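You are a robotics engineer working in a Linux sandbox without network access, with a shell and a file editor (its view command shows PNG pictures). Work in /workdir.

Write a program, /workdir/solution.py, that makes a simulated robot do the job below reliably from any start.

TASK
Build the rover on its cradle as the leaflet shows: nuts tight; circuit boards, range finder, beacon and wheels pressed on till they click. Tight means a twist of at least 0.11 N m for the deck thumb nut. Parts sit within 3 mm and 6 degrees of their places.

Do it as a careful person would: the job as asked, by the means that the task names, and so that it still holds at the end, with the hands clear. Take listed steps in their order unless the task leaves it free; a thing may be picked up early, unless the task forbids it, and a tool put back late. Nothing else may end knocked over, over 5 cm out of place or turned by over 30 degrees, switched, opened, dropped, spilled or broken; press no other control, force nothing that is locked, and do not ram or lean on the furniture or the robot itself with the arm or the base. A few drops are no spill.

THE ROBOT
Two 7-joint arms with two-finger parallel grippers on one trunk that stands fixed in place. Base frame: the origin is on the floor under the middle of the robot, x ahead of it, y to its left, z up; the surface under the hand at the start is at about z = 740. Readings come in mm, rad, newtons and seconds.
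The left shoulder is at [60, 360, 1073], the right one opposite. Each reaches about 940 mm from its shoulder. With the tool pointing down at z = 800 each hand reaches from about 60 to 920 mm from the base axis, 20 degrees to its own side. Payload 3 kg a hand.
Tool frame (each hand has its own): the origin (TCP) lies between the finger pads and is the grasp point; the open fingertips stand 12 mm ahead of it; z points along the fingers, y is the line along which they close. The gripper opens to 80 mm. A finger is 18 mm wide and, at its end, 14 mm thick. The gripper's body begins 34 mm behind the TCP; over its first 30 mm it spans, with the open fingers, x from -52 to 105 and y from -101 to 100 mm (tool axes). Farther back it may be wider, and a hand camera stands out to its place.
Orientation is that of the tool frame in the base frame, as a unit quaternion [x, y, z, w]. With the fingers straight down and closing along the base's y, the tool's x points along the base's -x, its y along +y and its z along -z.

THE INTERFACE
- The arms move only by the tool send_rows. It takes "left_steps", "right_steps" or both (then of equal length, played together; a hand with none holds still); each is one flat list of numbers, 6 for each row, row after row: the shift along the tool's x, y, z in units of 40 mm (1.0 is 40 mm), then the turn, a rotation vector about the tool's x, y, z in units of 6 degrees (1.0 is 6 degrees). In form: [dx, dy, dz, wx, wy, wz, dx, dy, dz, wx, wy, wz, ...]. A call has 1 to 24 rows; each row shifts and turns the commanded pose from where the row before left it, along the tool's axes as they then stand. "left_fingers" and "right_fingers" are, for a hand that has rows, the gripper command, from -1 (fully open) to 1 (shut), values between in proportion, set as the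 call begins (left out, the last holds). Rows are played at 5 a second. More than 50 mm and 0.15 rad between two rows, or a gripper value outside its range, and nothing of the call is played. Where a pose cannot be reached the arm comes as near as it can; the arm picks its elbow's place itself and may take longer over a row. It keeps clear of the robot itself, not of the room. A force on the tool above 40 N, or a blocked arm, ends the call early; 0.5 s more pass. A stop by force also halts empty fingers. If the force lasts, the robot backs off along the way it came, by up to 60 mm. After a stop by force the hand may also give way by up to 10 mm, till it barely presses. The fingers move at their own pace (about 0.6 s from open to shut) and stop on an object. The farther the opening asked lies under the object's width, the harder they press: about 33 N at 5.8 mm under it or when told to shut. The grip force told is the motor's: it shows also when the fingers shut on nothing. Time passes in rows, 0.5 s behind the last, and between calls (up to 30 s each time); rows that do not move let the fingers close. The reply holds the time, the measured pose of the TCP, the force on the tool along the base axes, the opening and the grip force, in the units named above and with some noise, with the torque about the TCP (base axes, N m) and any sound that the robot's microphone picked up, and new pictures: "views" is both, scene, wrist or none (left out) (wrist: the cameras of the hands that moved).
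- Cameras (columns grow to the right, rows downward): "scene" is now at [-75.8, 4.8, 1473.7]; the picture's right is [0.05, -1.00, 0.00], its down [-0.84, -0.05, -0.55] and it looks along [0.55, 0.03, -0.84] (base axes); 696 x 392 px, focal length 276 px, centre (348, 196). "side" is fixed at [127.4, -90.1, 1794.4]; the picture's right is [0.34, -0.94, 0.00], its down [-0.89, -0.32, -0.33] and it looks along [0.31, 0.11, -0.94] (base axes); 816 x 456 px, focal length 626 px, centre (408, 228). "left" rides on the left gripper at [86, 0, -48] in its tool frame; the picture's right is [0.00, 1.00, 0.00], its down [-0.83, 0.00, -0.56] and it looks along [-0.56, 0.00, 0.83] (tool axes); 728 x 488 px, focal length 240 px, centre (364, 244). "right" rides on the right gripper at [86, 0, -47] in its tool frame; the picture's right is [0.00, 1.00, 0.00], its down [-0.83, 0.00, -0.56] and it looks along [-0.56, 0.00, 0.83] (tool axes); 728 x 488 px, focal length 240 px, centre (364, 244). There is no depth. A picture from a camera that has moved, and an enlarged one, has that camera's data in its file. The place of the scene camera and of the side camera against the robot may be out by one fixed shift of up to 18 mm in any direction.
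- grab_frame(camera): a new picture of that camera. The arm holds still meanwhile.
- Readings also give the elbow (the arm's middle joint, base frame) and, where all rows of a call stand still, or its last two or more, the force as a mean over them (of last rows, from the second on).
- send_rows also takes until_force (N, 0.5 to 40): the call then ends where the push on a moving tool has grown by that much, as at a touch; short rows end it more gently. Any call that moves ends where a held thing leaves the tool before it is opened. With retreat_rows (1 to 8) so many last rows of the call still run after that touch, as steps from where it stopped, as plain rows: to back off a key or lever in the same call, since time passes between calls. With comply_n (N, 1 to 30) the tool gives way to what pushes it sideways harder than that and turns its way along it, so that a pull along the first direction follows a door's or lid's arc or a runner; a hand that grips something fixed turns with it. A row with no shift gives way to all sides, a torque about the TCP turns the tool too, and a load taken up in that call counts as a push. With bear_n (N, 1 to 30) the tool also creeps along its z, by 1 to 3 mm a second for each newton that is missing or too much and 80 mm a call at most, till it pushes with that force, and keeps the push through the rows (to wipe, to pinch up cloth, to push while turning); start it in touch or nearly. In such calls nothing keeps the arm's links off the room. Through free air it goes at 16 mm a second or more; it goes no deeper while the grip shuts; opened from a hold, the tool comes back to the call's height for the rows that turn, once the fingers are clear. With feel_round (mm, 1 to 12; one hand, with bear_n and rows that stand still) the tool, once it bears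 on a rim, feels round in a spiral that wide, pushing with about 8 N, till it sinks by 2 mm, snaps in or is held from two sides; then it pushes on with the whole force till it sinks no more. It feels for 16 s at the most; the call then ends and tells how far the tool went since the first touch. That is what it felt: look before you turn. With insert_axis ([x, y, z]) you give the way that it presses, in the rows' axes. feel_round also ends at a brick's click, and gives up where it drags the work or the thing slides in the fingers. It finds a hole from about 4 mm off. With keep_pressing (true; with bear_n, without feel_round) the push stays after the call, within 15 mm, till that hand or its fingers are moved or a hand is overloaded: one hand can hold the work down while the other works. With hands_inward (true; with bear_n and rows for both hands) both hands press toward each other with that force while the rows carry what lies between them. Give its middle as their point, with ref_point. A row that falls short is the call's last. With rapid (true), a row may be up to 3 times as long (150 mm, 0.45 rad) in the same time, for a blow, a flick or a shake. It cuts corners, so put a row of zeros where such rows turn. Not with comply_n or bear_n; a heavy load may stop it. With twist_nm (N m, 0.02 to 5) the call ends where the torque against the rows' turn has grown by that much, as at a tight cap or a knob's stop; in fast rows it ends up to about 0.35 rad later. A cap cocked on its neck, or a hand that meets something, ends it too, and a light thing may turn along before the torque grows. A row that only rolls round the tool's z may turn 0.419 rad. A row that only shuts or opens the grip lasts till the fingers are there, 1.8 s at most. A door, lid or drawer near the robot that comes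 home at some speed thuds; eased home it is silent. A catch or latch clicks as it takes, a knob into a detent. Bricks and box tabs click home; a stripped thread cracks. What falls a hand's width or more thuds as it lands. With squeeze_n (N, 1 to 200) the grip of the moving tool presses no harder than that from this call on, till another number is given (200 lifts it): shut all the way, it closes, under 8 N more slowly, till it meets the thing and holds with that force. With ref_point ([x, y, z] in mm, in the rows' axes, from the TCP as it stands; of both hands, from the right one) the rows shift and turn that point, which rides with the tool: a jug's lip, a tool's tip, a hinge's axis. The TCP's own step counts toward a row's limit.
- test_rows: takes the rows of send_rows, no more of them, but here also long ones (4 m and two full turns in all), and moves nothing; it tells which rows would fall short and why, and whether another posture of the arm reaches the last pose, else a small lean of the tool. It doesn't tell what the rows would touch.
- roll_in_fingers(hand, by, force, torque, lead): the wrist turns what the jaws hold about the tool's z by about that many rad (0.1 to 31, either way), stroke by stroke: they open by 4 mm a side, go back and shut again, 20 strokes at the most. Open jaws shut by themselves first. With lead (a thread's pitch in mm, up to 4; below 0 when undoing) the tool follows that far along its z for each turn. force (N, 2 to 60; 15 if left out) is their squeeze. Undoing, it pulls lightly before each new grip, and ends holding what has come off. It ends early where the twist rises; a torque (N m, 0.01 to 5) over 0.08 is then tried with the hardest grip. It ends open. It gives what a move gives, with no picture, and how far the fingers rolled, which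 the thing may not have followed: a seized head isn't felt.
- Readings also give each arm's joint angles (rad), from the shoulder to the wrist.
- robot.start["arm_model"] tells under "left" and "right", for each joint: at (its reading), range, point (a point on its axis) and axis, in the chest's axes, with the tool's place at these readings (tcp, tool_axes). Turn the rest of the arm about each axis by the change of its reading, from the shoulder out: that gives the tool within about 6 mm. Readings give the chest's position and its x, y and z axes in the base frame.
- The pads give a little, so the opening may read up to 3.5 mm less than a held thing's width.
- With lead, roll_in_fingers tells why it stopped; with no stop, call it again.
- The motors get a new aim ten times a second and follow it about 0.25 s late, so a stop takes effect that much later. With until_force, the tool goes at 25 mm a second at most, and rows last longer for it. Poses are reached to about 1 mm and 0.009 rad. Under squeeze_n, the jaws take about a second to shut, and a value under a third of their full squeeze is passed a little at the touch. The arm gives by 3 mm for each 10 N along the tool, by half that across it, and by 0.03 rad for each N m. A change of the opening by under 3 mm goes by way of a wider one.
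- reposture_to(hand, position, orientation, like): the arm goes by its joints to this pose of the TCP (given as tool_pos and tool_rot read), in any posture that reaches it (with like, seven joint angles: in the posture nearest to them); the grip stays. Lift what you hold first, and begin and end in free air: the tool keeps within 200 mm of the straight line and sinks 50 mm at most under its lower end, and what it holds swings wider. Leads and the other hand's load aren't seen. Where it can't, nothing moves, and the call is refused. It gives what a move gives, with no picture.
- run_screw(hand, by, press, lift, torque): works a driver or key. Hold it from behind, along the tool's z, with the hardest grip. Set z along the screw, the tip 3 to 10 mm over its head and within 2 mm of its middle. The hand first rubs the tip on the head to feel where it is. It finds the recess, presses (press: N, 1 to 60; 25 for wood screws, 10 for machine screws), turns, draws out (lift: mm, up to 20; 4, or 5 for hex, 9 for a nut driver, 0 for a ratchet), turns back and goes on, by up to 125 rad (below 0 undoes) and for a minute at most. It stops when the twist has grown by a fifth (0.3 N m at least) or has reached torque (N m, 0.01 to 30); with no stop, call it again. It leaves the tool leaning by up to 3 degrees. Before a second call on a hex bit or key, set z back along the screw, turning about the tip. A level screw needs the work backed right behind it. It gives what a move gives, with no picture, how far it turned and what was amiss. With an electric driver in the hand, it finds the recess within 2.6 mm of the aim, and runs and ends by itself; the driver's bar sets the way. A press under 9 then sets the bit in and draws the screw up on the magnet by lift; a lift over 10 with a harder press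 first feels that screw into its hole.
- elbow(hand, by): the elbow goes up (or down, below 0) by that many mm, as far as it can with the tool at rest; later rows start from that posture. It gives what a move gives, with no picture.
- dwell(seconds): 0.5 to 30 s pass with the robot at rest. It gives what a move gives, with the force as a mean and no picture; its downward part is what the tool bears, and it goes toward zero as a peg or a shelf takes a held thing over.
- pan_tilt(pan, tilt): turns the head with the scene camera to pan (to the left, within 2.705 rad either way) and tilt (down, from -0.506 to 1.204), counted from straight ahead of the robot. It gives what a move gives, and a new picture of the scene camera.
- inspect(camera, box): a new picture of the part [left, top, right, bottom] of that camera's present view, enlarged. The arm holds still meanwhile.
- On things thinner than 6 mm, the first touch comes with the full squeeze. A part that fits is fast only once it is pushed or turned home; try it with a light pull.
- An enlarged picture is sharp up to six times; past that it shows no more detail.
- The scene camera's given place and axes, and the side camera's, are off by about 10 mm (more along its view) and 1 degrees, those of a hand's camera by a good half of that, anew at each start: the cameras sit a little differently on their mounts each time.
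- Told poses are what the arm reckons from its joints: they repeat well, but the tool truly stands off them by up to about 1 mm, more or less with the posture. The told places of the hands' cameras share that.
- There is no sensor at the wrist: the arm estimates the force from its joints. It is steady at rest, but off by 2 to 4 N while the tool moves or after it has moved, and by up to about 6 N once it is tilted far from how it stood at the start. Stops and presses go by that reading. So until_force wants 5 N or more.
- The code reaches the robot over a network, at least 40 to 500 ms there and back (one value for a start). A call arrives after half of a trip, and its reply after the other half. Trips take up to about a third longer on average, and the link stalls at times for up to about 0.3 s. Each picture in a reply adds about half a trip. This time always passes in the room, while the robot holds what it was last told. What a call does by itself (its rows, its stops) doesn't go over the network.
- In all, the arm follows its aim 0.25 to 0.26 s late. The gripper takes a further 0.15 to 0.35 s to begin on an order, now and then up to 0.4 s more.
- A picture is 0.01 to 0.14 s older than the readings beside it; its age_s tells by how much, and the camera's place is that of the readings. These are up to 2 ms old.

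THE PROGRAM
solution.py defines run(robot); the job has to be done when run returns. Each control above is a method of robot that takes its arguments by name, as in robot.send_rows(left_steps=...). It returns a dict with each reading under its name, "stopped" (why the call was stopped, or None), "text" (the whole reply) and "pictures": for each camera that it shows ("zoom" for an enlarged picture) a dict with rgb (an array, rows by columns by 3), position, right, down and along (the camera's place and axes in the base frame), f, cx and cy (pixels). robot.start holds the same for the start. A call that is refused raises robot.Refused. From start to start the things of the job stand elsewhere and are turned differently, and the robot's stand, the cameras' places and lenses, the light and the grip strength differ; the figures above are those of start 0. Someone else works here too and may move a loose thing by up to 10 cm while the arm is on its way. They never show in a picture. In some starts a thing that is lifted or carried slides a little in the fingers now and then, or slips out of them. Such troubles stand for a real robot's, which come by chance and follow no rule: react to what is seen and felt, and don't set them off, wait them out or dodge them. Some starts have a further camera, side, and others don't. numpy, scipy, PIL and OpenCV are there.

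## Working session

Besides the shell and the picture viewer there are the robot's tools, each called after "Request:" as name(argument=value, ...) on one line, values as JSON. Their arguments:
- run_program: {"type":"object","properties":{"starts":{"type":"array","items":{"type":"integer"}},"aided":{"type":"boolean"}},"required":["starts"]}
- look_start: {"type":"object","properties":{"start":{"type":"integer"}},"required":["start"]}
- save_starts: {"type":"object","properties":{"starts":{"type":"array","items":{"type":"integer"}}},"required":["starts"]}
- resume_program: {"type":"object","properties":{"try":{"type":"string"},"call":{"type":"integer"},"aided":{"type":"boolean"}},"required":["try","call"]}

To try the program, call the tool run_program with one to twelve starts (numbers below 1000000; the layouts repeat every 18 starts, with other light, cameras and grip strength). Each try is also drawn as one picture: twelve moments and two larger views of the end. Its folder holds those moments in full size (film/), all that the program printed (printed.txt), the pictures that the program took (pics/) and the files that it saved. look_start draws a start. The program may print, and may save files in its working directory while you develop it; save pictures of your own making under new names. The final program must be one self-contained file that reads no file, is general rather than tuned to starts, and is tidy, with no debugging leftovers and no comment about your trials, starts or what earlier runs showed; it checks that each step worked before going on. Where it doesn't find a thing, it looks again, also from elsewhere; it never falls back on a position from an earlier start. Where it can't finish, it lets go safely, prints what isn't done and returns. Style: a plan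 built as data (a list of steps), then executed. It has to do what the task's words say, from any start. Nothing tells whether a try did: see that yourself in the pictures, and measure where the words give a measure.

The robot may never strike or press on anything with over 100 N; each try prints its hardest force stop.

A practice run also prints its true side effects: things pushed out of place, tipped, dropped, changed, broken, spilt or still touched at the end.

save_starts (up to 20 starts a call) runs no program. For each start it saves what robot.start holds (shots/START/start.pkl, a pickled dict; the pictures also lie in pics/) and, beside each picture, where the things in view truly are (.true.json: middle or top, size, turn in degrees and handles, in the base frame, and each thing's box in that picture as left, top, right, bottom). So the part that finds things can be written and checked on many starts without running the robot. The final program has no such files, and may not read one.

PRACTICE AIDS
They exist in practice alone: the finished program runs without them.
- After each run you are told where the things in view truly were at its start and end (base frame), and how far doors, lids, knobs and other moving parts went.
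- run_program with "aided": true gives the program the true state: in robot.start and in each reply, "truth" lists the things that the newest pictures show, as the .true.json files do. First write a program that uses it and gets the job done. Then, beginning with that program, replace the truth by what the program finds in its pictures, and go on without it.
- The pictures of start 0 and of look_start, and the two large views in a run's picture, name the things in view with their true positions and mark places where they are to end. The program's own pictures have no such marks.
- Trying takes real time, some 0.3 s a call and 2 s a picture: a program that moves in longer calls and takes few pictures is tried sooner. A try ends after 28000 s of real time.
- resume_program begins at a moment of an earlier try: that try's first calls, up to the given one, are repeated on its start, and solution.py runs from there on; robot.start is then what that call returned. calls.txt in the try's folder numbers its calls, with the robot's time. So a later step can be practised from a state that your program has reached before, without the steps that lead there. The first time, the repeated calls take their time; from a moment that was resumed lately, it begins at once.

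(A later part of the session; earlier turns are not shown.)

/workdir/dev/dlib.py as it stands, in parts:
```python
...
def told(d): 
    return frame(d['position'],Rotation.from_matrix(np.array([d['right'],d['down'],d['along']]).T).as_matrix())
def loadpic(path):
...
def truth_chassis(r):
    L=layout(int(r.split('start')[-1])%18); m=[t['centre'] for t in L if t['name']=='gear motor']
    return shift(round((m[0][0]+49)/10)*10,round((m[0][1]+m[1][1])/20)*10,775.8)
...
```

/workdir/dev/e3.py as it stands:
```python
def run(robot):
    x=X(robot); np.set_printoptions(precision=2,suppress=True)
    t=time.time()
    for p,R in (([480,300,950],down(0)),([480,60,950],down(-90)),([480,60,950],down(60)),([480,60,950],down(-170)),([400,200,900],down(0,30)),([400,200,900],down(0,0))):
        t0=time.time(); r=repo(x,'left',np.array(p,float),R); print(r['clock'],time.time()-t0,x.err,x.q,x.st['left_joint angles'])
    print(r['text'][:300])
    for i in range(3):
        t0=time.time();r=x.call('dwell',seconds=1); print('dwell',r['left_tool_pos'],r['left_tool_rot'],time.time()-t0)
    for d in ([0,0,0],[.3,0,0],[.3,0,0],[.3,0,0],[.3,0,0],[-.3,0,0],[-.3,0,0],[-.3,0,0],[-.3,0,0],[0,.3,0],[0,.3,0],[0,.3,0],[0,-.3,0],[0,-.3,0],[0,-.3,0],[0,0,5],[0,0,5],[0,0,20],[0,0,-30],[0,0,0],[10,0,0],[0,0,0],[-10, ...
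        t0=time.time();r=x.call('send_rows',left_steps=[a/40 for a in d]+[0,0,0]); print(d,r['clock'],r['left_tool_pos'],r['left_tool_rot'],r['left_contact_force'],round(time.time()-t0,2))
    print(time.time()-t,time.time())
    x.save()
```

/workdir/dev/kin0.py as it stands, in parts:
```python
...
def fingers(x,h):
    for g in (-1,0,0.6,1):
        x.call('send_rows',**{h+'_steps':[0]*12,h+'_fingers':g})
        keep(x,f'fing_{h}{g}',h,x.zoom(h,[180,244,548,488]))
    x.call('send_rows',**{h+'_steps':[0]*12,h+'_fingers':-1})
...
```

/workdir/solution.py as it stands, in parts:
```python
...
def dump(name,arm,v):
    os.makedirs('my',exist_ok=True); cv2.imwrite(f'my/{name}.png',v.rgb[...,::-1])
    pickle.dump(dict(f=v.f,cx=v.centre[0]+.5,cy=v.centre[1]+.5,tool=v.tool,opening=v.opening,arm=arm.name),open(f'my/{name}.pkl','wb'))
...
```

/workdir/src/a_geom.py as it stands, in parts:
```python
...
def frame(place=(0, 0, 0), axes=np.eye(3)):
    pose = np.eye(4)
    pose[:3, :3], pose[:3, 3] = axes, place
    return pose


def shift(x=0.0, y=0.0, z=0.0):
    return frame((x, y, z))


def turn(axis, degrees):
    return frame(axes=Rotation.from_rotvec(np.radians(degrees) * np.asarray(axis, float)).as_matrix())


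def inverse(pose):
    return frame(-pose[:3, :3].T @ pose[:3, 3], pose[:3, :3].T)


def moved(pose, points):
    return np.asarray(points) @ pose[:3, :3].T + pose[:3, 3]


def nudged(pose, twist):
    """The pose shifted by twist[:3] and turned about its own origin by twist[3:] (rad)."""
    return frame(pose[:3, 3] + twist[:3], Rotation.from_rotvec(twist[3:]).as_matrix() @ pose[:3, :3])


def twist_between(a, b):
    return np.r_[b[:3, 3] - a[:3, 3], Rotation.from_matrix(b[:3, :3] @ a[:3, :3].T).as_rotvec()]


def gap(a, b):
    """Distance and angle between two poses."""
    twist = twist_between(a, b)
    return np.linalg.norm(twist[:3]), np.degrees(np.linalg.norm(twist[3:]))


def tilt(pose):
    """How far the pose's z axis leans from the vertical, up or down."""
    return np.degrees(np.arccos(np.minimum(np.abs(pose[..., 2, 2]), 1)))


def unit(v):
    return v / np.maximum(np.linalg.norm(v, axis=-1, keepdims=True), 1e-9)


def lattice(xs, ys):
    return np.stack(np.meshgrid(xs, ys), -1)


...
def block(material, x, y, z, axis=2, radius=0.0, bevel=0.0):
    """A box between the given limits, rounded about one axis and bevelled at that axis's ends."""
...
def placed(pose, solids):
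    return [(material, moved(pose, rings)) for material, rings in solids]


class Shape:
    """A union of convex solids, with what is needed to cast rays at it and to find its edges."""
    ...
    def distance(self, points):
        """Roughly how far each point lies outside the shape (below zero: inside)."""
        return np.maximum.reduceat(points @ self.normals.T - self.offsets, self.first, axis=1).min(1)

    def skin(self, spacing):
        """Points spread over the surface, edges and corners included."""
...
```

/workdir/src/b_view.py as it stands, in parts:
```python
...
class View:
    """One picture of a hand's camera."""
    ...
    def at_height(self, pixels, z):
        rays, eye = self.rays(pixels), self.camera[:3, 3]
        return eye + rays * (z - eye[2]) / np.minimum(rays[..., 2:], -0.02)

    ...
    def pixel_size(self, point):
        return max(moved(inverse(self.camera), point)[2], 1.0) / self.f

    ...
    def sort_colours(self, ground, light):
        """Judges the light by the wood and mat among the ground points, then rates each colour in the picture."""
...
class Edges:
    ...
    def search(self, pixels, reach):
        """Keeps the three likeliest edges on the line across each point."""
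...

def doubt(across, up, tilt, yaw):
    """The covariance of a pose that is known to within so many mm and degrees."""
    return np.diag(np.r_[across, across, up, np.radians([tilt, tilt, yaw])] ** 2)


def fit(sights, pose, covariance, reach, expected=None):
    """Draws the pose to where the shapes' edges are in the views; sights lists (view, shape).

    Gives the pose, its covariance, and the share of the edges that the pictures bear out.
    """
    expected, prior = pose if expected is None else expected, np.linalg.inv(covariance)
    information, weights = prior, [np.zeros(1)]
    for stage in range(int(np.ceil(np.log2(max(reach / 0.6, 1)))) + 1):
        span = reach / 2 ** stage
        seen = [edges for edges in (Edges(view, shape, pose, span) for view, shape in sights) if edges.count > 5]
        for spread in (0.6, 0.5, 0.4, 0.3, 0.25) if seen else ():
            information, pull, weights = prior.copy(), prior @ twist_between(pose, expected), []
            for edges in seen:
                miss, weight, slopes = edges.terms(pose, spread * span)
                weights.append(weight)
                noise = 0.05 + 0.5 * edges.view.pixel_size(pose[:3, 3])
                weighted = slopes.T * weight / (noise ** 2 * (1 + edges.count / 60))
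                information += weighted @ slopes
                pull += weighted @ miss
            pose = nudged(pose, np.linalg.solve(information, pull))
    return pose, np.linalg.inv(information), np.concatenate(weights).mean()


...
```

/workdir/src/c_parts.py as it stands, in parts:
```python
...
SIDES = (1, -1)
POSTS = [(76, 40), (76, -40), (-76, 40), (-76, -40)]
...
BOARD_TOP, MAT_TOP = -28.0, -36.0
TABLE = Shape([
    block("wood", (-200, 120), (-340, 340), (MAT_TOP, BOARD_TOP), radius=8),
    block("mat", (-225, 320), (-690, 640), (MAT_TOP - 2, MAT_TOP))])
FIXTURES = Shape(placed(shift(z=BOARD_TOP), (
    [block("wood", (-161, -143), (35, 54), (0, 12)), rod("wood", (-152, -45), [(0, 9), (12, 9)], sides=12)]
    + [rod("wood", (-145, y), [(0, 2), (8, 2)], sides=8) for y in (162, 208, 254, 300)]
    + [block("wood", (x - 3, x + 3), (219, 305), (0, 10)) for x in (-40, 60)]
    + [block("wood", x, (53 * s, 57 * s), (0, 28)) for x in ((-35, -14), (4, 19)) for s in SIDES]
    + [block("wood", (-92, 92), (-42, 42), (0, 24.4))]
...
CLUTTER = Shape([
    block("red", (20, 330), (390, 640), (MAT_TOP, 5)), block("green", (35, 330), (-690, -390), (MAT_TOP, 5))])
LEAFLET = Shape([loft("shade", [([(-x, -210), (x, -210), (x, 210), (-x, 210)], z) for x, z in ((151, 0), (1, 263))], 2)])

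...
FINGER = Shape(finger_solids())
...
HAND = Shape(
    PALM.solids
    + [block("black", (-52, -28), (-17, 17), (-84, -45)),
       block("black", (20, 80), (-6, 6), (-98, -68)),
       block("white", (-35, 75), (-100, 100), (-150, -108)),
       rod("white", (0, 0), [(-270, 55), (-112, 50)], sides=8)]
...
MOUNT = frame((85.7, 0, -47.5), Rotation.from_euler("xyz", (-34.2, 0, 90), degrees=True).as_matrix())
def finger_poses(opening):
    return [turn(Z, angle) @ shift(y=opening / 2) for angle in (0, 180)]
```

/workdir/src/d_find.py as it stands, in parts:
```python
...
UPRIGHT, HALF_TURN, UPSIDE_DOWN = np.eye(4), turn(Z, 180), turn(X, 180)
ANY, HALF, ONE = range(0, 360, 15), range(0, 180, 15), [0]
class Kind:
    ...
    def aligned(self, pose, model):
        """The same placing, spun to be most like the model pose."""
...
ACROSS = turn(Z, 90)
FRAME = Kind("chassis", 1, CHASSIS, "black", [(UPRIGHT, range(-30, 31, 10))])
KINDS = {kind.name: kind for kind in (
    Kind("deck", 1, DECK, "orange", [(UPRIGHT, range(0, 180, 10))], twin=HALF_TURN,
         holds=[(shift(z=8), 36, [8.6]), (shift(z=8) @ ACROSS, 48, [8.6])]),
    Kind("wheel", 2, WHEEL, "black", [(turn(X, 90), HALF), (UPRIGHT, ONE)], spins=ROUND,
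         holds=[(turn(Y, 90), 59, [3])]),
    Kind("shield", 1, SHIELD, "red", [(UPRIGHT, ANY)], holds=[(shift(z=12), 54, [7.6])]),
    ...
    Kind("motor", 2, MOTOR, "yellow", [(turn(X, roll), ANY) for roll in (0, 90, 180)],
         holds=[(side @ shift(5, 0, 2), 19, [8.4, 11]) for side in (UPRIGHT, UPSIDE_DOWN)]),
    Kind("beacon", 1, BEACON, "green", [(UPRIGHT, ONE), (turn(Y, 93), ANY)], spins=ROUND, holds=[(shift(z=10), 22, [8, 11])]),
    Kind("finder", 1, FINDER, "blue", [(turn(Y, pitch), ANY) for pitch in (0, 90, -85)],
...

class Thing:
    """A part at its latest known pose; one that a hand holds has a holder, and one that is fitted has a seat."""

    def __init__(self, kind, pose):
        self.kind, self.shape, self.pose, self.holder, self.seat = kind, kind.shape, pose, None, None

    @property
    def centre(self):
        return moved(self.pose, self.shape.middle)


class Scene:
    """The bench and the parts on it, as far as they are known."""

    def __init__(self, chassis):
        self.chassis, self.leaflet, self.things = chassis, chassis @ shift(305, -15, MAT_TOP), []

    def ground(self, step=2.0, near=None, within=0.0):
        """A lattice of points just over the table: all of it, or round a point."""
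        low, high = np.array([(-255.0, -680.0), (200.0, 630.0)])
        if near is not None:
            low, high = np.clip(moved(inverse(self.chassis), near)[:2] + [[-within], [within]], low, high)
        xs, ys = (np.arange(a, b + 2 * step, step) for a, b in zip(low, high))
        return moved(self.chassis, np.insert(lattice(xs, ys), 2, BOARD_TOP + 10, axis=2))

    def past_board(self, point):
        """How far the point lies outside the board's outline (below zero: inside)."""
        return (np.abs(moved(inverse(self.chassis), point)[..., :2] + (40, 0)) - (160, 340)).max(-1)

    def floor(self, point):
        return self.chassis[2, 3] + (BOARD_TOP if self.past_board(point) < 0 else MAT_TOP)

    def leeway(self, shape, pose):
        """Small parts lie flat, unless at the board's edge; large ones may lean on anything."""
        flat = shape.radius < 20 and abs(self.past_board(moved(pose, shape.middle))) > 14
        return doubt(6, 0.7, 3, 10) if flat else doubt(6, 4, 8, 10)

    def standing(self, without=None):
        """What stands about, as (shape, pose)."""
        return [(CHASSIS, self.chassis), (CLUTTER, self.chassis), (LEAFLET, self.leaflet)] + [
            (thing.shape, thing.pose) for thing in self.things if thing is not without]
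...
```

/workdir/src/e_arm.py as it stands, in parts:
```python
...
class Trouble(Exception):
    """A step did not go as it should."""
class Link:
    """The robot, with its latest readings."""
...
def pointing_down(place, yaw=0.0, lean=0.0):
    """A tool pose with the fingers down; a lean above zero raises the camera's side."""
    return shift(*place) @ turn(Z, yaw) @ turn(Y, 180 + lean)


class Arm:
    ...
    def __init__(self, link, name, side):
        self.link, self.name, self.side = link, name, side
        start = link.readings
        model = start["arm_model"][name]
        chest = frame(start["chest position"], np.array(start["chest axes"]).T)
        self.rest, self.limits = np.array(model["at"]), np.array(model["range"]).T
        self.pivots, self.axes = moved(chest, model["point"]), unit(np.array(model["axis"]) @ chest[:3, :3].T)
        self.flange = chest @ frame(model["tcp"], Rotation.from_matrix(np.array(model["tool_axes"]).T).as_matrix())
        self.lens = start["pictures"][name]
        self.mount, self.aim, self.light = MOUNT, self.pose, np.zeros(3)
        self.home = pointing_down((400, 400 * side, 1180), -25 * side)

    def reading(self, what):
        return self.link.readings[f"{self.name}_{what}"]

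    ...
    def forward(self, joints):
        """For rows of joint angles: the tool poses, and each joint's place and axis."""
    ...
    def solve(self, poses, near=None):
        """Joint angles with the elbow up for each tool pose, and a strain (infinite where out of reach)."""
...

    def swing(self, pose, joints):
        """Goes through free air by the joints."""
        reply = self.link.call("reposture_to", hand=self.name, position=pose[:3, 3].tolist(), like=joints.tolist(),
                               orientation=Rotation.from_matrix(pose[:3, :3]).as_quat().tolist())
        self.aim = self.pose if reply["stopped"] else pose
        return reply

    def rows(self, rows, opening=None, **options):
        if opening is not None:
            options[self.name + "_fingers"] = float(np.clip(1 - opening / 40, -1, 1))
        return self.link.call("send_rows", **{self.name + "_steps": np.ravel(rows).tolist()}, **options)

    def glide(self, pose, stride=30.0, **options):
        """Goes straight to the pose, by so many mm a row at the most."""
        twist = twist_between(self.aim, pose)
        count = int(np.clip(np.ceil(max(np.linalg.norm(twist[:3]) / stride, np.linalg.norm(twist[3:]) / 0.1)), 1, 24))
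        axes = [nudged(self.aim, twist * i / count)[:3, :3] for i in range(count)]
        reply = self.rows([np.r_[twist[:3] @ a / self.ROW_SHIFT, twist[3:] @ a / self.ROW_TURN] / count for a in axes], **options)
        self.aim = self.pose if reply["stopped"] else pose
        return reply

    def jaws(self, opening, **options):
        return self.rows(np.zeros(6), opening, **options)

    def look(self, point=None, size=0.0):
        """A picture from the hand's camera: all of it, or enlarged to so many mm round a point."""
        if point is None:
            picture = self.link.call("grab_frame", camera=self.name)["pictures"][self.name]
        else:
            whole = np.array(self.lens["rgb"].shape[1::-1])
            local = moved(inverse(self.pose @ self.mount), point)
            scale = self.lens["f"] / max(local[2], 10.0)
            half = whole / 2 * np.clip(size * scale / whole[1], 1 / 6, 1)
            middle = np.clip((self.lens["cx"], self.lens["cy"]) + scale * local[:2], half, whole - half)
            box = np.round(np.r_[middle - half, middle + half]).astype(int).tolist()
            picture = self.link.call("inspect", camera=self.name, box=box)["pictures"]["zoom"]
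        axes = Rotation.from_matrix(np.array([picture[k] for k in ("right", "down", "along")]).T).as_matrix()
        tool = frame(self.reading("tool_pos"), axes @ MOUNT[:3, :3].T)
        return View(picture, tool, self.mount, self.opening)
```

```bash
cd /workdir; cp -r src src_old; python3 - <<'E'
import re
def sub(f,a,b,n=1):
    s=open(f).read(); assert a in s,(f,a); open(f,'w').write(s.replace(a,b) if n==0 else s.replace(a,b,n))
sub('src/a_geom.py','''def nudged(''','''def carried(poses, points):
    """The points as each of many poses moves them."""
    return points @ poses[:, :3, :3].transpose(0, 2, 1) + poses[:, None, :3, 3]


def nudged(''')
sub('src/b_view.py','''def doubt(across, up, tilt, yaw):
    """The covariance of a pose that is known to within so many mm and degrees."""
    return np.diag(np.r_[across, across, up, np.radians([tilt, tilt, yaw])] ** 2)
''','''def doubt(across, up, tilt, yaw, axes=np.eye(3)):
    """The covariance of a pose that is known to within so many mm and degrees; across and tilt may be pairs."""
    spread = np.kron(np.eye(2), axes) * np.r_[np.ones(2) * across, up, np.radians(np.r_[np.ones(2) * tilt, yaw])]
    return spread @ spread.T
''')
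sub('src/c_parts.py','''LEAFLET = ''','''ROOM = Shape([
    block("shade", (540, 640), (-850, 800), (MAT_TOP, 900)), block("shade", (-400, 640), (-850, -675), (MAT_TOP, 900)),
    block("shade", (-240, 640), (640, 800), (MAT_TOP, 200)), block("wood", (-240, 640), (-850, 800), (-80, MAT_TOP))])
LEAFLET = ''')
s=open('src/d_find.py').read()
s=s[:s.index('class Thing:')]+'''class Thing:
    """A part at its latest known pose."""

    def __init__(self, kind, pose):
        self.kind, self.shape, self.pose = kind, kind.shape, pose

    @property
    def centre(self):
        return moved(self.pose, self.shape.middle)

    @property
    def corners(self):
        return moved(self.pose, self.shape.corners)


class Scene:
    """The bench, the rover's parts by name, and the loose parts, as far as they are known."""

    def __init__(self, chassis):
        self.bench, self.leaflet = chassis, chassis @ shift(305, -15, MAT_TOP)
        self.rover, self.loose = {"chassis": Thing(FRAME, chassis)}, []

    def ground(self, step=2.0, near=None, within=0.0):
        """A lattice of points just over the table: all of it, or round a point."""
        low, high = np.array([(-255.0, -680.0), (200.0, 630.0)])
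        if near is not None:
            low, high = np.clip(moved(inverse(self.bench), near)[:2] + [[-within], [within]], low, high)
        xs, ys = (np.arange(a, b + 2 * step, step) for a, b in zip(low, high))
        return moved(self.bench, np.insert(lattice(xs, ys), 2, BOARD_TOP + 10, axis=2))

    def past_board(self, point):
        """How far the point lies outside the board's outline (below zero: inside)."""
        return (np.abs(moved(inverse(self.bench), point)[..., :2] + (40, 0)) - (160, 340)).max(-1)

    def floor(self, point):
        return self.bench[2, 3] + (BOARD_TOP if self.past_board(point) < 0 else MAT_TOP)

    def leeway(self, shape, pose):
        """Small parts lie flat, unless at the board's edge; large ones may lean on anything."""
        flat = shape.radius < 20 and abs(self.past_board(moved(pose, shape.middle))) > 14
        return doubt(6, 0.7, 3, 10) if flat else doubt(6, 4, 8, 10)

    def standing(self, without=()):
        """What stands about, as (shape, pose)."""
        return [(CLUTTER, self.bench), (LEAFLET, self.leaflet)] + [
            (thing.shape, thing.pose) for thing in [*self.rover.values(), *self.loose] if thing not in without]

    def spot(self, views, kind, ground, without=()):
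        """The likely things of a kind in the views, other than the known ones, best first, as (merit, pose)."""
        found, new = [], []
        for view in views:
            view.hiders = view.hand + self.standing(without)
            found += search(view, kind, ground, self.floor, self.leeway)
        for merit, pose in sorted(found, key=lambda option: -option[0]):
            centre = moved(pose, kind.shape.middle)
            if merit > kind.least_merit and moved(inverse(self.bench), centre)[0] > -240 and all(
                    np.linalg.norm(centre - moved(other, kind.shape.middle)) > 0.8 * kind.shape.radius for _, other in new):
                new.append((merit, pose))
        return new

    def refit(self, views, thing, covariance, reach, expected=None):
        """Draws a thing's pose to the views, and gives the share of its edges that they bear out."""
        for view in views:
            view.hiders = view.hand + self.standing([thing])
        thing.pose, _, support = fit([(view, thing.shape) for view in views], thing.pose, covariance, reach, expected)
        return support

    def refit_rover(self, views, covariance, reach):
        """Draws the rover to the views as one piece."""
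        parts, old = list(self.rover.values()), self.rover["chassis"].pose
        whole = Shape([solid for part in parts for solid in placed(inverse(old) @ part.pose, part.shape.solids)])
        for view in views:
            view.hiders = view.hand + self.standing(parts)
        new, _, support = fit([(view, whole) for view in views], old, covariance, reach)
        for part in parts:
            part.pose = new @ inverse(old) @ part.pose
        return support
'''
open('src/d_find.py','w').write(s)
s=open('src/e_arm.py').read()
s=s.replace("self.mount, self.aim, self.light = MOUNT, self.pose, np.zeros(3)","self.mount, self.light = MOUNT, np.zeros(3)")
s=s[:s.index('    def swing(')]+'''    def swing(self, pose, joints):
        """Goes through free air by the joints."""
        return self.link.call("reposture_to", hand=self.name, position=pose[:3, 3].tolist(), like=joints.tolist(),
                              orientation=Rotation.from_matrix(pose[:3, :3]).as_quat().tolist())

    def rows(self, rows, opening=None, **options):
        if opening is not None:
            options[self.name + "_fingers"] = float(np.clip(1 - opening / 40, -1, 1))
        return self.link.call("send_rows", **{self.name + "_steps": np.ravel(rows).tolist()}, **options)

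    def glide(self, pose, stride=25.0, **options):
        """Goes straight to the pose, by so many mm a row at the most."""
        twist = twist_between(self.pose, pose)
        count = int(np.clip(np.ceil(max(np.linalg.norm(twist[:3]) / stride, np.linalg.norm(twist[3:]) / 0.1)), 1, 24))
        axes = [nudged(self.pose, twist * i / count)[:3, :3] for i in range(count)]
        return self.rows([np.r_[twist[:3] @ a / self.ROW_SHIFT, twist[3:] @ a / self.ROW_TURN] / count for a in axes], **options)

    def jaws(self, opening, **options):
        return self.rows(np.zeros(6), opening, **options)

    def bear(self, way, force, seconds, **options):
        """Pushes along a direction of the base frame."""
        return self.rows(np.zeros((round(5 * seconds), 6)), bear_n=force, insert_axis=(way @ self.pose[:3, :3]).tolist(), **options)

    def look(self, points=None, rim=0.0):
        """A picture from the hand's camera: all of it, or enlarged to the points and so many mm round them."""
        if points is None:
            picture = self.link.call("grab_frame", camera=self.name)["pictures"][self.name]
        else:
            whole = np.array(self.lens["rgb"].shape[1::-1])
            local = moved(inverse(self.pose @ self.mount), np.reshape(points, (-1, 3)))
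            scale = self.lens["f"] / local[:, 2:].clip(10)
            low, high = (end((self.lens["cx"], self.lens["cy"]) + scale * (local[:, :2] + sign * rim), axis=0).clip(0, whole)
                         for end, sign in ((np.min, -1), (np.max, 1)))
            half = whole / 2 * max(((high - low) / whole).max(), 1 / 6)
            middle = np.clip((low + high) / 2, half, whole - half)
            box = np.round(np.r_[middle - half, middle + half]).astype(int).tolist()
            picture = self.link.call("inspect", camera=self.name, box=box)["pictures"]["zoom"]
        axes = Rotation.from_matrix(np.array([picture[k] for k in ("right", "down", "along")]).T).as_matrix()
        tool = frame(self.reading("tool_pos"), axes @ MOUNT[:3, :3].T)
        return View(picture, tool, self.mount, self.opening)
'''
open('src/e_arm.py','w').write(s)
sub('src/d_find.py','''holds=[(side @ shift(5, 0, 2), 19, [8.4, 11]) for side in (UPRIGHT, UPSIDE_DOWN)]),''','''holds=[(side @ shift(5, 0, 2), 19, [8.4, 11]) for side in (UPRIGHT, UPSIDE_DOWN)]
         + [(side @ ACROSS, 63.6, [6]) for side in (UPRIGHT, UPSIDE_DOWN)]),''')
E
cat > src/f_plan.py <<'E'


# ----------------------------------------------------------------------------
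# Choosing grips and paths
# ----------------------------------------------------------------------------

FINGER_POINTS, HAND_POINTS = FINGER.skin(2.5), HAND.skin(9.0)
PICK_SPARE, RELEASE_SPARE = 10.0, 6.0


def finger_points(*openings):
    return np.vstack([moved(pose, FINGER_POINTS) for opening in openings for pose in finger_poses(min(opening, 80))])


def raised(tool, by):
    """The tool pose moved upward, as far as that is possible without pushing along the line on which the fingers close."""
    across = tool[..., :3, 1]
    higher = tool.copy()
    higher[..., :3, 3] += by * unit(Z - across * across[..., 2:])
    return higher


class Relief:
    """The heights on the bench, mm by mm, in layers that are widened by ever greater margins."""

    def __init__(self, scene, without=()):
        self.corner, self.size = scene.bench[:2, 3] - (400, 800), np.array([1000, 1600])
        heights, self.layers, widened = np.zeros(self.size, np.float32), {}, 0
        for shape, pose in [(shape, scene.bench) for shape in (ROOM, TABLE, FIXTURES)] + scene.standing(without):
            self.paint(heights, shape, shift(*-self.corner) @ pose)
        for margin in (1, 3, 6, 13):
            heights = cv2.dilate(heights, cv2.getStructuringElement(cv2.MORPH_ELLIPSE, (2 * (margin - widened) + 1,) * 2))
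            self.layers[margin], widened = heights, margin

    def paint(self, heights, shape, pose):
        normals = shape.normals @ pose[:3, :3].T
        planes = np.c_[normals, shape.offsets + normals @ pose[:3, 3]]
        for hull, (a, b) in zip(shape.hulls, shape.spans):
            points = moved(pose, hull)
            cells = points[:, :2].round().astype(np.int32)
            low, high = cells.min(0).clip(0, self.size - 1), cells.max(0).clip(0, self.size - 1) + 1
            x, y = np.ogrid[low[0]:high[0], low[1]:high[1]]
            top = np.full(high - low, points[:, 2].max(), np.float32)
            for nx, ny, nz, offset in planes[a:b][planes[a:b, 2] > 0.1]:
                np.minimum(top, (offset - nx * x - ny * y) / nz, out=top)
            inside = cv2.fillConvexPoly(np.zeros(top.shape, np.uint8), cv2.convexHull((cells - low)[:, ::-1].copy()), 1)
            area = heights[low[0]:high[0], low[1]:high[1]]
            np.maximum(area, top * inside, out=area)

    def headroom(self, points, *margins):
        """For sets of points and each margin: how far the lowest stays above whatever comes that near sideways."""
        i, j = np.moveaxis((points[..., :2] - self.corner + 0.5).astype(int).clip(0, self.size - 1), -1, 0)
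        return np.array([(points[..., 2] - self.layers[margin][i, j]).min(-1) for margin in margins])

    def crowding(self, tools, openings):
        """How tightly the hand sits among things at each tool pose; infinite where it would touch."""
        close, near, wide = self.headroom(carried(tools, finger_points(*openings)), 1, 3, 6)
        hand, roomy = self.headroom(carried(tools, HAND_POINTS), 6, 13)
        cost = 0.3 * (2 - close).clip(0) + 0.8 * (near < 0.6) + 0.3 * (wide < 0.6) + 0.5 * (roomy < 10)
        return np.where((close > 0.6) & (hand > 4), cost, np.inf)

    def clearance(self, arm, start, end, load):
        """The least headroom of the hand and its load at each stage of a move from joint angles to joint angles."""
        tools = arm.forward(np.linspace(start, end, 8 + int(25 * np.abs(end - start).max())))[0]
        tools[:, :3, 3] += (arm.pose - arm.forward(arm.joints[None])[0][0])[:3, 3]
        return self.headroom(carried(tools, np.vstack([HAND_POINTS[::2], finger_points(arm.opening)[::6], load])), 13)[0]


class Move:
    """A way to carry a part: the arm, the tool's pose on the part, and the part's pose and the joints at both ends."""

    def __init__(self, arm, grip, width, poses, joints):
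        self.arm, self.grip, self.width = arm, grip, width
        (self.start, self.goal), (self.start_joints, self.goal_joints) = poses, joints


def settled(kind, pose):
    """The pose without a tilt that is too slight to be real; a round part is spun to have its y axis level."""
    if tilt(pose) < (5 if kind.round else 2):
        axis = Z * np.sign(pose[2, 2])
        across = unit(np.cross(axis, pose[:3, 0]))
    elif kind.round:
        axis = pose[:3, 2]
        across = unit(np.cross(Z, axis))
    else:
        return pose
    return frame(pose[:3, 3], np.c_[np.cross(across, axis), across, axis])


def grips(kind, leans):
    """Tool poses on the part that keep the hand's body off it, as (cost, pose, width)."""
    for hold, width, depths in kind.holds:
        for flip, lean, depth in itertools.product((UPRIGHT, HALF_TURN), leans, depths):
            grip = hold @ flip @ turn(Y, 180 + lean) @ shift(z=-depth)
            points = moved(grip, HAND_POINTS)
            points = points[np.linalg.norm(points - kind.shape.middle, axis=1) < kind.shape.radius + 4]
            if kind.shape.distance(points).min(initial=9) > 3:
                yield 0.1 * (depth - depths[0]) + 0.15 * (width != kind.holds[0][1]), grip, width


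def stances(arms, relief, tools, widths, spare):
    """For each arm: the cost of each tool pose (by grip and spin) and the joint angles there."""
    slant = np.degrees(np.arccos(-tools[..., 2, 2].clip(-1, 1)))
    costs = np.where((slant < 56) & (np.abs(tools[..., 2, 1]) < 0.55), slant / 40 + 2 * np.abs(tools[..., 2, 1]), np.inf)
    for cost, poses, width in zip(costs, tools, widths):
        some = np.isfinite(cost)
        if some.any():
            cost[some] += relief.crowding(poses[some], (width, width + spare))
    for arm in arms:
        wrists = tools[..., :3, 3] - 200 * tools[..., :3, 2] - arm.pivots[0]
        some = np.isfinite(costs) & (np.linalg.norm(wrists, axis=-1) < 860)
        total, joints = np.full(costs.shape, np.inf), np.zeros(costs.shape + (7,))
        if some.any():
            joints[some], strain = arm.solve(tools[some])
            total[some] = costs[some] + strain + 0.5 * arm.solve(raised(tools[some], 60), joints[some])[1]
        yield total, joints


def choose_move(arms, relief, thing, goals, upright=False):
    """The easiest way to bring the thing to one of the goal poses, or None; upright asks for a tool along its axis."""
    kind = thing.kind
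    starts = settled(kind, thing.pose) @ kind.spins
    goals = np.concatenate([settled(kind, goal) @ kind.spins if kind.round else [goal] for goal in goals])
    turned = (starts[:, 2, :3] @ goals[:, 2, :3].T).max() < 0.8
    best, move = np.inf, None
    for leans in [[0]] if upright else [[45, -45, 50, -50, 40, -40], [55, -55, 60, -60, 35, -35]] if turned else [[0], [12, -12], [24, -24]]:
        if best < (2.5 if turned else 0.8 + abs(leans[0]) / 30):
            break
        extra, holds, widths = map(np.array, zip(*grips(kind, leans)))
        takes, leaves = starts @ holds[:, None], goals @ holds[:, None]
        ends = zip(arms, stances(arms, relief, takes, widths, PICK_SPARE), stances(arms, relief, leaves, widths, RELEASE_SPARE))
        for arm, (taking, first), (leaving, last) in ends:
            away = np.abs(first - arm.joints).max(-1)
            total = (extra[:, None] + taking + 0.4 * np.minimum(away, 1))[..., None] + leaving[:, None]
            total += 0.08 * np.abs(first[:, :, None] - last[:, None]).max(-1)
            g, i, j = np.unravel_index(total.argmin(), total.shape)
            if total[g, i, j] < best:
                best, move = total[g, i, j], Move(arm, holds[g], widths[g], (starts[i], goals[j]), (first[g, i], last[g, j]))
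    return move


def free_spots(arms, relief, scene, thing):
    """Empty places on the board, those first that both arms reach with ease."""
    spots = moved(scene.bench, np.insert(lattice(np.arange(-180, 101, 10), np.arange(-320, 321, 10)), 2, BOARD_TOP, axis=2))
    spots = spots.reshape(-1, 3)
    disc = np.insert(lattice(*[np.linspace(-1, 1, 21)] * 2), 2, 0, axis=2).reshape(-1, 3)
    disc = disc[np.linalg.norm(disc, axis=1) <= 1] * (thing.shape.radius + 8)
    spots = spots[(relief.headroom(spots[:, None] + disc, 13)[0] > -1) & (scene.past_board(spots) < -thing.shape.radius - 10)]
    awkward = sum((np.linalg.norm(spots[:, :2] - arm.pivots[0, :2], axis=1) - 540) ** 2 for arm in arms)
    chosen = []
    for spot in spots[np.argsort(awkward)]:
        if all(np.linalg.norm(spot - other) > 60 for other in chosen):
            chosen.append(spot)
    return chosen[:4]
E
cat > src/g_job.py <<'E'


# ----------------------------------------------------------------------------
# The job
# ----------------------------------------------------------------------------

class Step:
    """One part of the leaflet.

    The part goes to its seat on its base, along the way given in the seat's axes; it first meets the base so many mm
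    (depth) before it is home, and is then laid in, pressed on or screwed down.
    """

    def __init__(self, name, kind, base, seat, depth, finish, way=-Z):
        self.name, self.kind, self.base = name, KINDS[kind], base
        self.seat, self.depth, self.finish, self.way = seat, depth, finish, way


CORNERS = dict(zip(("rear left", "rear right", "front left", "front right"), POSTS))
PLAN = [
    Step("battery", "battery", "chassis", shift(-37, 0, 0), 6, "lay"),
    Step("left motor", "motor", "chassis", shift(30.5, 40, 11), 7, "lay"),
    Step("right motor", "motor", "chassis", shift(30.5, -40, 11) @ UPSIDE_DOWN, 7, "lay", way=Z),
    *[Step(f"{corner} spacer", "spacer", "chassis", shift(*post, 11), 31, "lay") for corner, post in CORNERS.items()],
    Step("deck", "deck", "chassis", shift(z=22), 9, "lay"),
    *[Step(f"{corner} nut", "nut", "deck", shift(*post, 3), 6, "screw") for corner, post in CORNERS.items()],
    Step("controller", "controller", "deck", shift(z=8), 5, "press"),
    Step("shield", "shield", "controller", shift(-4, 0, 11.7), 6, "press"),
    Step("beacon", "beacon", "deck", shift(66, 0, 4), 7, "press"),
    Step("range finder", "finder", "deck", shift(-66, 0, 4), 7, "press"),
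    *[Step(f"{side} wheel", "wheel", f"{side} motor", shift(20.5, 24.5, 0) @ turn(X, -90), 8, "press") for side in ("left", "right")]]


class Lookout:
    """Moves the arms through free air, and finds out where things are."""

    def __init__(self, robot):
        self.link = Link(robot)
        self.arms = [Arm(self.link, "left", 1), Arm(self.link, "right", -1)]
        self.scene, self.held, self.move = None, None, None

    def look(self, arm, points=None, rim=0.0):
        view = arm.look(points, rim)
        centre = view.at_height(view.size / 2, self.scene.bench[2, 3] + BOARD_TOP)
        width = view.pixel_size(centre) * view.size[0]
        arm.light = view.sort_colours(self.scene.ground(width / 60, centre, width).reshape(-1, 3), arm.light)
        return view

    def travel(self, arm, pose, near=None):
        """Takes the hand to a pose by the shortest route that clears everything; the other hand goes out of the way."""
        for other in self.arms:
            if other is not arm and gap(other.pose, other.home)[0] > 30:
                self.route(other, other.home)
        self.route(arm, pose, near)

    def route(self, arm, pose, near=None):
        relief = Relief(self.scene, [self.held])
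        load = moved(inverse(self.move.grip), self.held.kind.skin) if self.held else np.zeros((0, 3))
        (end,), (strain,) = arm.solve(pose, near)
        if not np.isfinite(strain):
            raise Trouble("a place is out of reach")
        here, there = (arm.pose, arm.joints), (pose, end)
        home = (arm.home, arm.solve(arm.home)[0][0])

        def above(stop, by):
            higher = shift(z=by) @ stop[0]
            higher[:2, 3] -= 0.25 * max(by - 60, 0) * unit(higher[:2, 3] - arm.pivots[0, :2])
            (joints,), (strain,) = arm.solve(higher, stop[1])
            return [(higher, joints)] if by and np.isfinite(strain) else []

        for via, (up, down) in itertools.product(([], [home]), ((0, 0), (50, 0), (0, 50), (50, 50), (130, 0), (0, 130), (130, 130))):
            stops = [here] + above(here, up) + via + above(there, down) + [there]
            room = np.concatenate([relief.clearance(arm, a[1], b[1], load) for a, b in zip(stops, stops[1:])])
            if (room > np.minimum(20, np.where(np.arange(len(room)) < len(room) / 2, room[0], room[-1]) - 1)).all():
                break
        else:
            raise Trouble("no way is clear")
        for stop in stops[1:]:
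            self.felt(arm.swing(*stop))

    def felt(self, reply):
        if reply["stopped"]:
            raise Trouble(reply["stopped"])

    def calibrate(self, arm):
        for _ in range(3):
            views = []
            for opening in (12, 80):
                arm.jaws(opening)
                views.append(arm.look(arm.pose[:3, 3], 55))
            mount, support = calibrate(views[::-1])
            if support > 0.35:
                arm.mount = mount
                return
        raise Trouble(f"the {arm.name} camera does not show the fingers")

    def find_bench(self):
        """Finds the chassis and the leaflet from high above."""
        views, found = [], []
        for arm in self.arms:
            self.felt(arm.swing(arm.home, arm.solve(arm.home)[0][0]))
            self.calibrate(arm)
        level = 776.0
        ground = np.insert(lattice(np.arange(200, 950, 4.0), np.arange(-600, 600, 4.0)), 2, level, axis=2)
        for arm in self.arms:
            views.append(arm.look())
            arm.light = views[-1].sort_colours(ground.reshape(-1, 3) + MAT_TOP * Z, arm.light)
            found += search(views[-1], FRAME, ground, lambda point: level - 4, lambda shape, pose: doubt(15, 8, 0.3, 8))
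        merit, pose = max(found, key=lambda option: option[0], default=(0, None))
        if merit < 0.25:
            raise Trouble("the chassis is not in sight")
        self.scene = scene = Scene(settled(FRAME, pose))
        scene.leaflet = fit([(view, LEAFLET) for view in views], scene.leaflet, doubt(20, 0.5, 0.1, 3), 40)[0]
        return views

    def survey(self, kinds, offset=(0, 0, 0)):
        """Looks over the whole bench with both hands, and adds the missing things of these kinds to the scene."""
        scene, views, close = self.scene, [], []
        for arm in self.arms:
            station = pointing_down((0, 0, 0), 90 * arm.side, 20)
            station[:3, 3] = moved(scene.bench, np.add((-30, 225, 370), offset) * (1, arm.side, 1)) - (station @ MOUNT)[:3, 3]
            self.travel(arm, station)
            arm.jaws(80)
            close.append(self.look(arm, scene.bench[:3, 3], 85))
            views += [self.look(arm, moved(scene.bench, (x, y * arm.side, -30)), 160) for y in (110, 370) for x in (-140, 100)]
        if len(scene.rover) == 1:
            scene.refit_rover(close, doubt(15, 10, 0.05, 3), 16)
            scene.bench = settled(FRAME, scene.rover["chassis"].pose)
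            scene.leaflet[2, 3] = scene.bench[2, 3] + MAT_TOP
            scene.leaflet = fit([(view, LEAFLET) for view in views], scene.leaflet, doubt(20, 0.5, 0.1, 3), 16)[0]
        for kind in kinds:
            known = sum(thing.kind is kind for thing in [*scene.rover.values(), *scene.loose])
            scene.loose += [Thing(kind, pose) for _, pose in scene.spot(views, kind, scene.ground())[:kind.count - known]]


class Builder(Lookout):
    """Carries the plan out."""

    def seat(self, step):
        return self.scene.rover[step.base].pose @ step.seat

    def nearest(self, step):
        """The loose part that is to be used for a step."""
        for offset in (None, (0, 0, 0), (-70, 40, -40), (50, -60, -20)):
            if offset is not None:
                self.survey([step.kind], offset)
            things = [thing for thing in self.scene.loose if thing.kind is step.kind]
            if things:
                return min(things, key=lambda thing: np.linalg.norm(thing.centre - self.seat(step)[:3, 3]))
        raise Trouble("the part is not to be found")

    def plan(self, step, thing):
        """A move to the seat or, failing that, to a better place on the board; and whether it ends at the seat."""
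        kind, relief = thing.kind, Relief(self.scene, [thing])
        if kind.name == "wheel":
            outward = self.seat(step)[:3, 2]
            thing.pose = max(thing.pose, thing.pose @ UPSIDE_DOWN, key=lambda pose: pose[:3, 2] @ outward)
        screwed = step.finish == "screw"
        if not screwed or thing.pose[2, 2] > 0.985:
            move = choose_move(self.arms, relief, thing, [self.seat(step)], screwed)
            if move:
                return move, True
        for lies in sorted(kind.lies, key=lambda lies: -lies[0][2, :3] @ self.seat(step)[2, :3]):
            for spot in free_spots(self.arms, relief, self.scene, thing):
                goals = [shift(*spot) @ turn(Z, yaw) @ lies[0] for yaw in (ONE if kind.round and len(lies) == 1 else range(0, 360, 45))]
                move = choose_move(self.arms, relief, thing, goals)
                if move:
                    return move, False
        raise Trouble("no grip is within reach")

    def hover(self, arm, tool, joints, height=110.0):
        """The highest pose over the tool pose, up to that height, that the arm reaches."""
        poses = np.array([raised(tool, by) for by in np.linspace(height, 55, 5)])
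        return poses[np.isfinite(arm.solve(poses, joints)[1]).argmax()]

    def refind(self, arm, thing):
        """Looks for the thing where it should be, then round about. Gives the view; a thing that is gone is forgotten."""
        scene, radius = self.scene, thing.shape.radius
        for within in (12 + radius / 4, 130):
            view = self.look(arm, thing.centre, 0.9 * radius + max(within, 35))
            found = scene.spot([view], thing.kind, scene.ground(1.5, thing.centre, within + radius), [thing])
            if found:
                thing.pose = min((pose for _, pose in found), key=lambda pose: gap(pose, thing.pose)[0])
                return view
        scene.loose.remove(thing)
        raise Trouble("the part is not where it was")

    def pick(self, step, thing):
        """Takes hold of the thing, and tells whether the chosen move ends at the seat."""
        scene = self.scene
        move, direct = self.plan(step, thing)
        if direct and thing.shape.radius > 35 and step.kind.name in ("deck", "controller", "shield"):
            self.travel(move.arm, self.hover(move.arm, move.goal @ move.grip, move.goal_joints, 70), move.goal_joints)
            move.arm.jaws(80)
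            self.sight(step, [self.look(move.arm, scene.rover[step.base].corners, 15)])
        for _ in range(4):
            arm, joints = move.arm, move.start_joints
            self.travel(arm, self.hover(arm, move.start @ move.grip, joints), joints)
            arm.jaws(80)
            first = self.refind(arm, thing)
            move, direct = self.plan(step, thing)
            aside, askew = gap(arm.pose, raised(move.start @ move.grip, 85))
            if move.arm is arm and aside < 45 and askew < 20 and np.abs(move.start_joints - joints).max() < 0.6:
                break
        else:
            raise Trouble("the part does not stay put")
        self.felt(arm.glide(raised(move.start @ move.grip, 40), opening=min(move.width + 24, 80)))
        second = self.look(arm, thing.corners, 12)
        if scene.refit([first, second], thing, scene.leeway(thing.shape, thing.pose), 3) < 0.3:
            raise Trouble("the part has moved")
        tool = thing.kind.aligned(settled(thing.kind, thing.pose), move.start) @ move.grip
        self.felt(arm.glide(raised(tool, 22), opening=move.width + PICK_SPARE))
        if arm.glide(tool, until_force=8)["stopped"]:
            if gap(arm.pose, tool)[0] > 3.5:
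                arm.glide(raised(tool, 40))
                raise Trouble("the fingers came down on something")
            arm.glide(raised(arm.pose, 1))
        arm.jaws(0)
        if not -7 < arm.opening - move.width < 2:
            arm.jaws(move.width + PICK_SPARE)
            arm.glide(raised(tool, 40))
            raise Trouble("the grip missed")
        thing.pose = thing.kind.aligned(thing.pose, move.start)
        grip = inverse(thing.pose) @ arm.pose
        move.grip = nudged(grip, twist_between(grip, move.grip) * 0)
        self.held, self.move = thing, move
        self.squared()
        self.felt(arm.glide(raised(arm.pose, 60)))
        return direct

    def squared(self):
        """Closing fingers centre the part and turn it square to themselves."""
        move = self.move
        part, planned = inverse(move.grip), inverse(move.planned)
        twist = twist_between(part, planned)
        middle = moved(move.planned, (0, 0, 8))
        square = nudged(part, twist * [0, 0, 0, 1, 0, 1])
        square[:3, 3] += moved(part, middle) - moved(square, middle)
        square[1, 3] -= moved(square, middle)[1]
        move.grip = inverse(square)

    def sight(self, step, views):
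        """Brings the rover's pose, and above all that of the step's base, in line with the views."""
        if self.scene.refit_rover(views, doubt(2, 1.5, 0.3, 0.6), 4) < 0.25:
            raise Trouble("the rover is not as expected")
        self.scene.refit(views, self.scene.rover[step.base], doubt(0.4, 0.2, 0.2, 0.3), 1.2)

    def check_grip(self, view):
        """Measures how the part sits in the fingers."""
        move, thing = self.move, self.held
        thing.pose = view.tool @ inverse(move.grip)
        support = self.scene.refit([view], thing, doubt((0.7, 0.3), 1.0, (1, 3), 1, view.tool[:3, :3]), 4)
        if support < 0.3:
            raise Trouble("the part does not sit right in the fingers")
        move.grip = inverse(thing.pose) @ view.tool

    def tool_at(self, step, short):
        """The tool pose that holds the part so many mm short of its seat."""
        seat = self.seat(step)
        return shift(*-short * seat[:3, :3] @ step.way) @ step.kind.aligned(seat, self.move.goal) @ self.move.grip

    def short(self, step):
        """How far the held part is from its seat, along its way."""
        seat = self.seat(step)
        return (seat - self.move.arm.pose @ inverse(self.move.grip))[:3, 3] @ seat[:3, :3] @ step.way

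    def insert(self, step):
        move, arm, thing = self.move, self.move.arm, self.held
        way = self.seat(step)[:3, :3] @ step.way
        self.travel(arm, raised(self.tool_at(step, step.depth + 5), 45), move.goal_joints)
        views = []
        for tool in (lambda: raised(self.tool_at(step, step.depth + 5), 35), lambda: self.tool_at(step, step.depth + 7)):
            self.felt(arm.glide(tool()))
            thing.pose = arm.pose @ inverse(move.grip)
            views.append(self.look(arm, np.vstack([thing.corners, moved(self.seat(step), thing.shape.corners)]), 22))
            self.check_grip(views[-1])
            views[-1].hand = views[-1].hand + [(thing.shape, thing.pose)]
            self.sight(step, views)
        self.felt(arm.glide(self.tool_at(step, step.depth + 3.5)))
        self.felt(arm.glide(self.tool_at(step, step.depth + 1.5)))
        arm.glide(self.tool_at(step, -3), 2.0, until_force=8)
        if self.short(step) > 1.5 and step.finish == "lay":
            arm.bear(way, 10, 1, feel_round=3)
        if step.finish == "press":
            arm.bear(way, 28, 3)
        if step.finish == "screw":
            arm.link.call("roll_in_fingers", hand=arm.name, by=31, force=20, torque=0.16, lead=0.8)
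        self.short(step)
        thing.pose = arm.pose @ inverse(move.grip) if step.finish != "screw" else self.seat(step)
        self.release()
        view = self.look(arm, thing.corners, 25)
        self.sight(step, [view])
        seat = step.kind.aligned(self.seat(step), thing.pose)
        support = self.scene.refit([view], thing, doubt(0.6, 3, 2, 2), 4, seat)
        aside, askew = gap(thing.pose, step.kind.aligned(seat, thing.pose))
        if support < 0.25 or aside > 1.8 or askew > 4:
            raise Trouble("the part is not home")
        self.scene.loose.remove(thing)
        self.scene.rover[step.name] = thing

    def release(self):
        arm = self.move.arm
        arm.jaws(self.move.width + RELEASE_SPARE)
        self.held = None
        arm.glide(raised(arm.pose, 45))

    def set_down(self):
        move, arm, thing = self.move, self.move.arm, self.held
        self.travel(arm, raised(move.goal @ move.grip, 55), move.goal_joints)
        self.felt(arm.glide(raised(move.goal @ move.grip, 20)))
        thing.pose = arm.pose @ inverse(move.grip)
        self.check_grip(self.look(arm, thing.corners, 12))
        arm.glide(shift(z=-4) @ move.goal @ move.grip, 2.0, until_force=6)
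        thing.pose = arm.pose @ inverse(move.grip)
        self.release()

    def fit_part(self, step):
        for _ in range(4):
            if self.pick(step, self.nearest(step)):
                return self.insert(step)
            self.set_down()
        raise Trouble("the part could not be brought to its place")


def run(robot):
    builder = Builder(robot)
    builder.find_bench()
    builder.survey(KINDS.values())
    for step in PLAN:
        builder.fit_part(step)
    builder.travel(builder.arms[0], builder.arms[0].home)
E
python3 - <<'E'
def sub(f,a,b):
    s=open(f).read(); assert a in s,(f,a); open(f,'w').write(s.replace(a,b,1))
sub('/workdir/src/f_plan.py',"self.arm, self.grip, self.width = arm, grip, width","self.arm, self.planned, self.grip, self.width = arm, grip, grip, width")
sub('/workdir/src/g_job.py',"""        grip = inverse(thing.pose) @ arm.pose
        move.grip = nudged(grip, twist_between(grip, move.grip) * 0)
""","""        move.grip = inverse(thing.pose) @ arm.pose
""")
E
cat > dev/hook.py <<'E'


# ============================ DEV HOOK ============================
import os, pickle, time, traceback, json
np.set_printoptions(precision=2, suppress=True, linewidth=200)
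CFG = json.load(open('/workdir/dev/cfg.json'))
_LOG = open('log.txt', 'w'); _N = [0]; _T0 = time.time(); _B = [None]
def log(*a):
    print(*a, file=_LOG, flush=True)
def pstr(T): return f"{T[:3,3]} {Rotation.from_matrix(T[:3,:3]).as_euler('xyz',degrees=True).round(1)}"
def tstr(a, b):
    t = twist_between(a, b); return f"{t[:3]} {np.degrees(t[3:]).round(1)}"
_ROUTINE = ('clock', 'left', 'right', 'chest', 'head')
_call = Link.call
def call(self, control, **k):
    _N[0] += 1
    try: r = _call(self, control, **k)
    except Trouble as e:
        log(f'#{_N[0]} {control} REFUSED {e}'); raise
    if control in ('inspect', 'grab_frame'): return r
    h = k.get('hand') or ('left' if 'left_steps' in k else 'right')
    o = {a: (np.round(b, 2).tolist() if not isinstance(b, str) else b) for a, b in k.items() if not a.endswith('_steps') and a not in ('hand', 'like', 'orientation', 'position')}
    extra = [l for l in r['text'].split('\n') if l.strip() and not l.startswith(_ROUTINE)]
    n = len(k.get(h + '_steps', [])) // 6
    log(f"#{_N[0]} {r['clock']:.0f}s {control[:6]} {h[0]} {n or ''} {o or ''} -> {r[h+'_tool_pos']} F{r[h+'_contact_force']} w{r[h+'_gripper_width']} g{r[h+'_grasp_force']}", *extra, *([f"STOP<{r['stopped']}>"] if r['stopped'] else []),
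        *[f'KEY {a}={b}' for a, b in r.items() if not a.startswith(_ROUTINE) and a not in ('text', 'stopped', 'pictures')])
    return r
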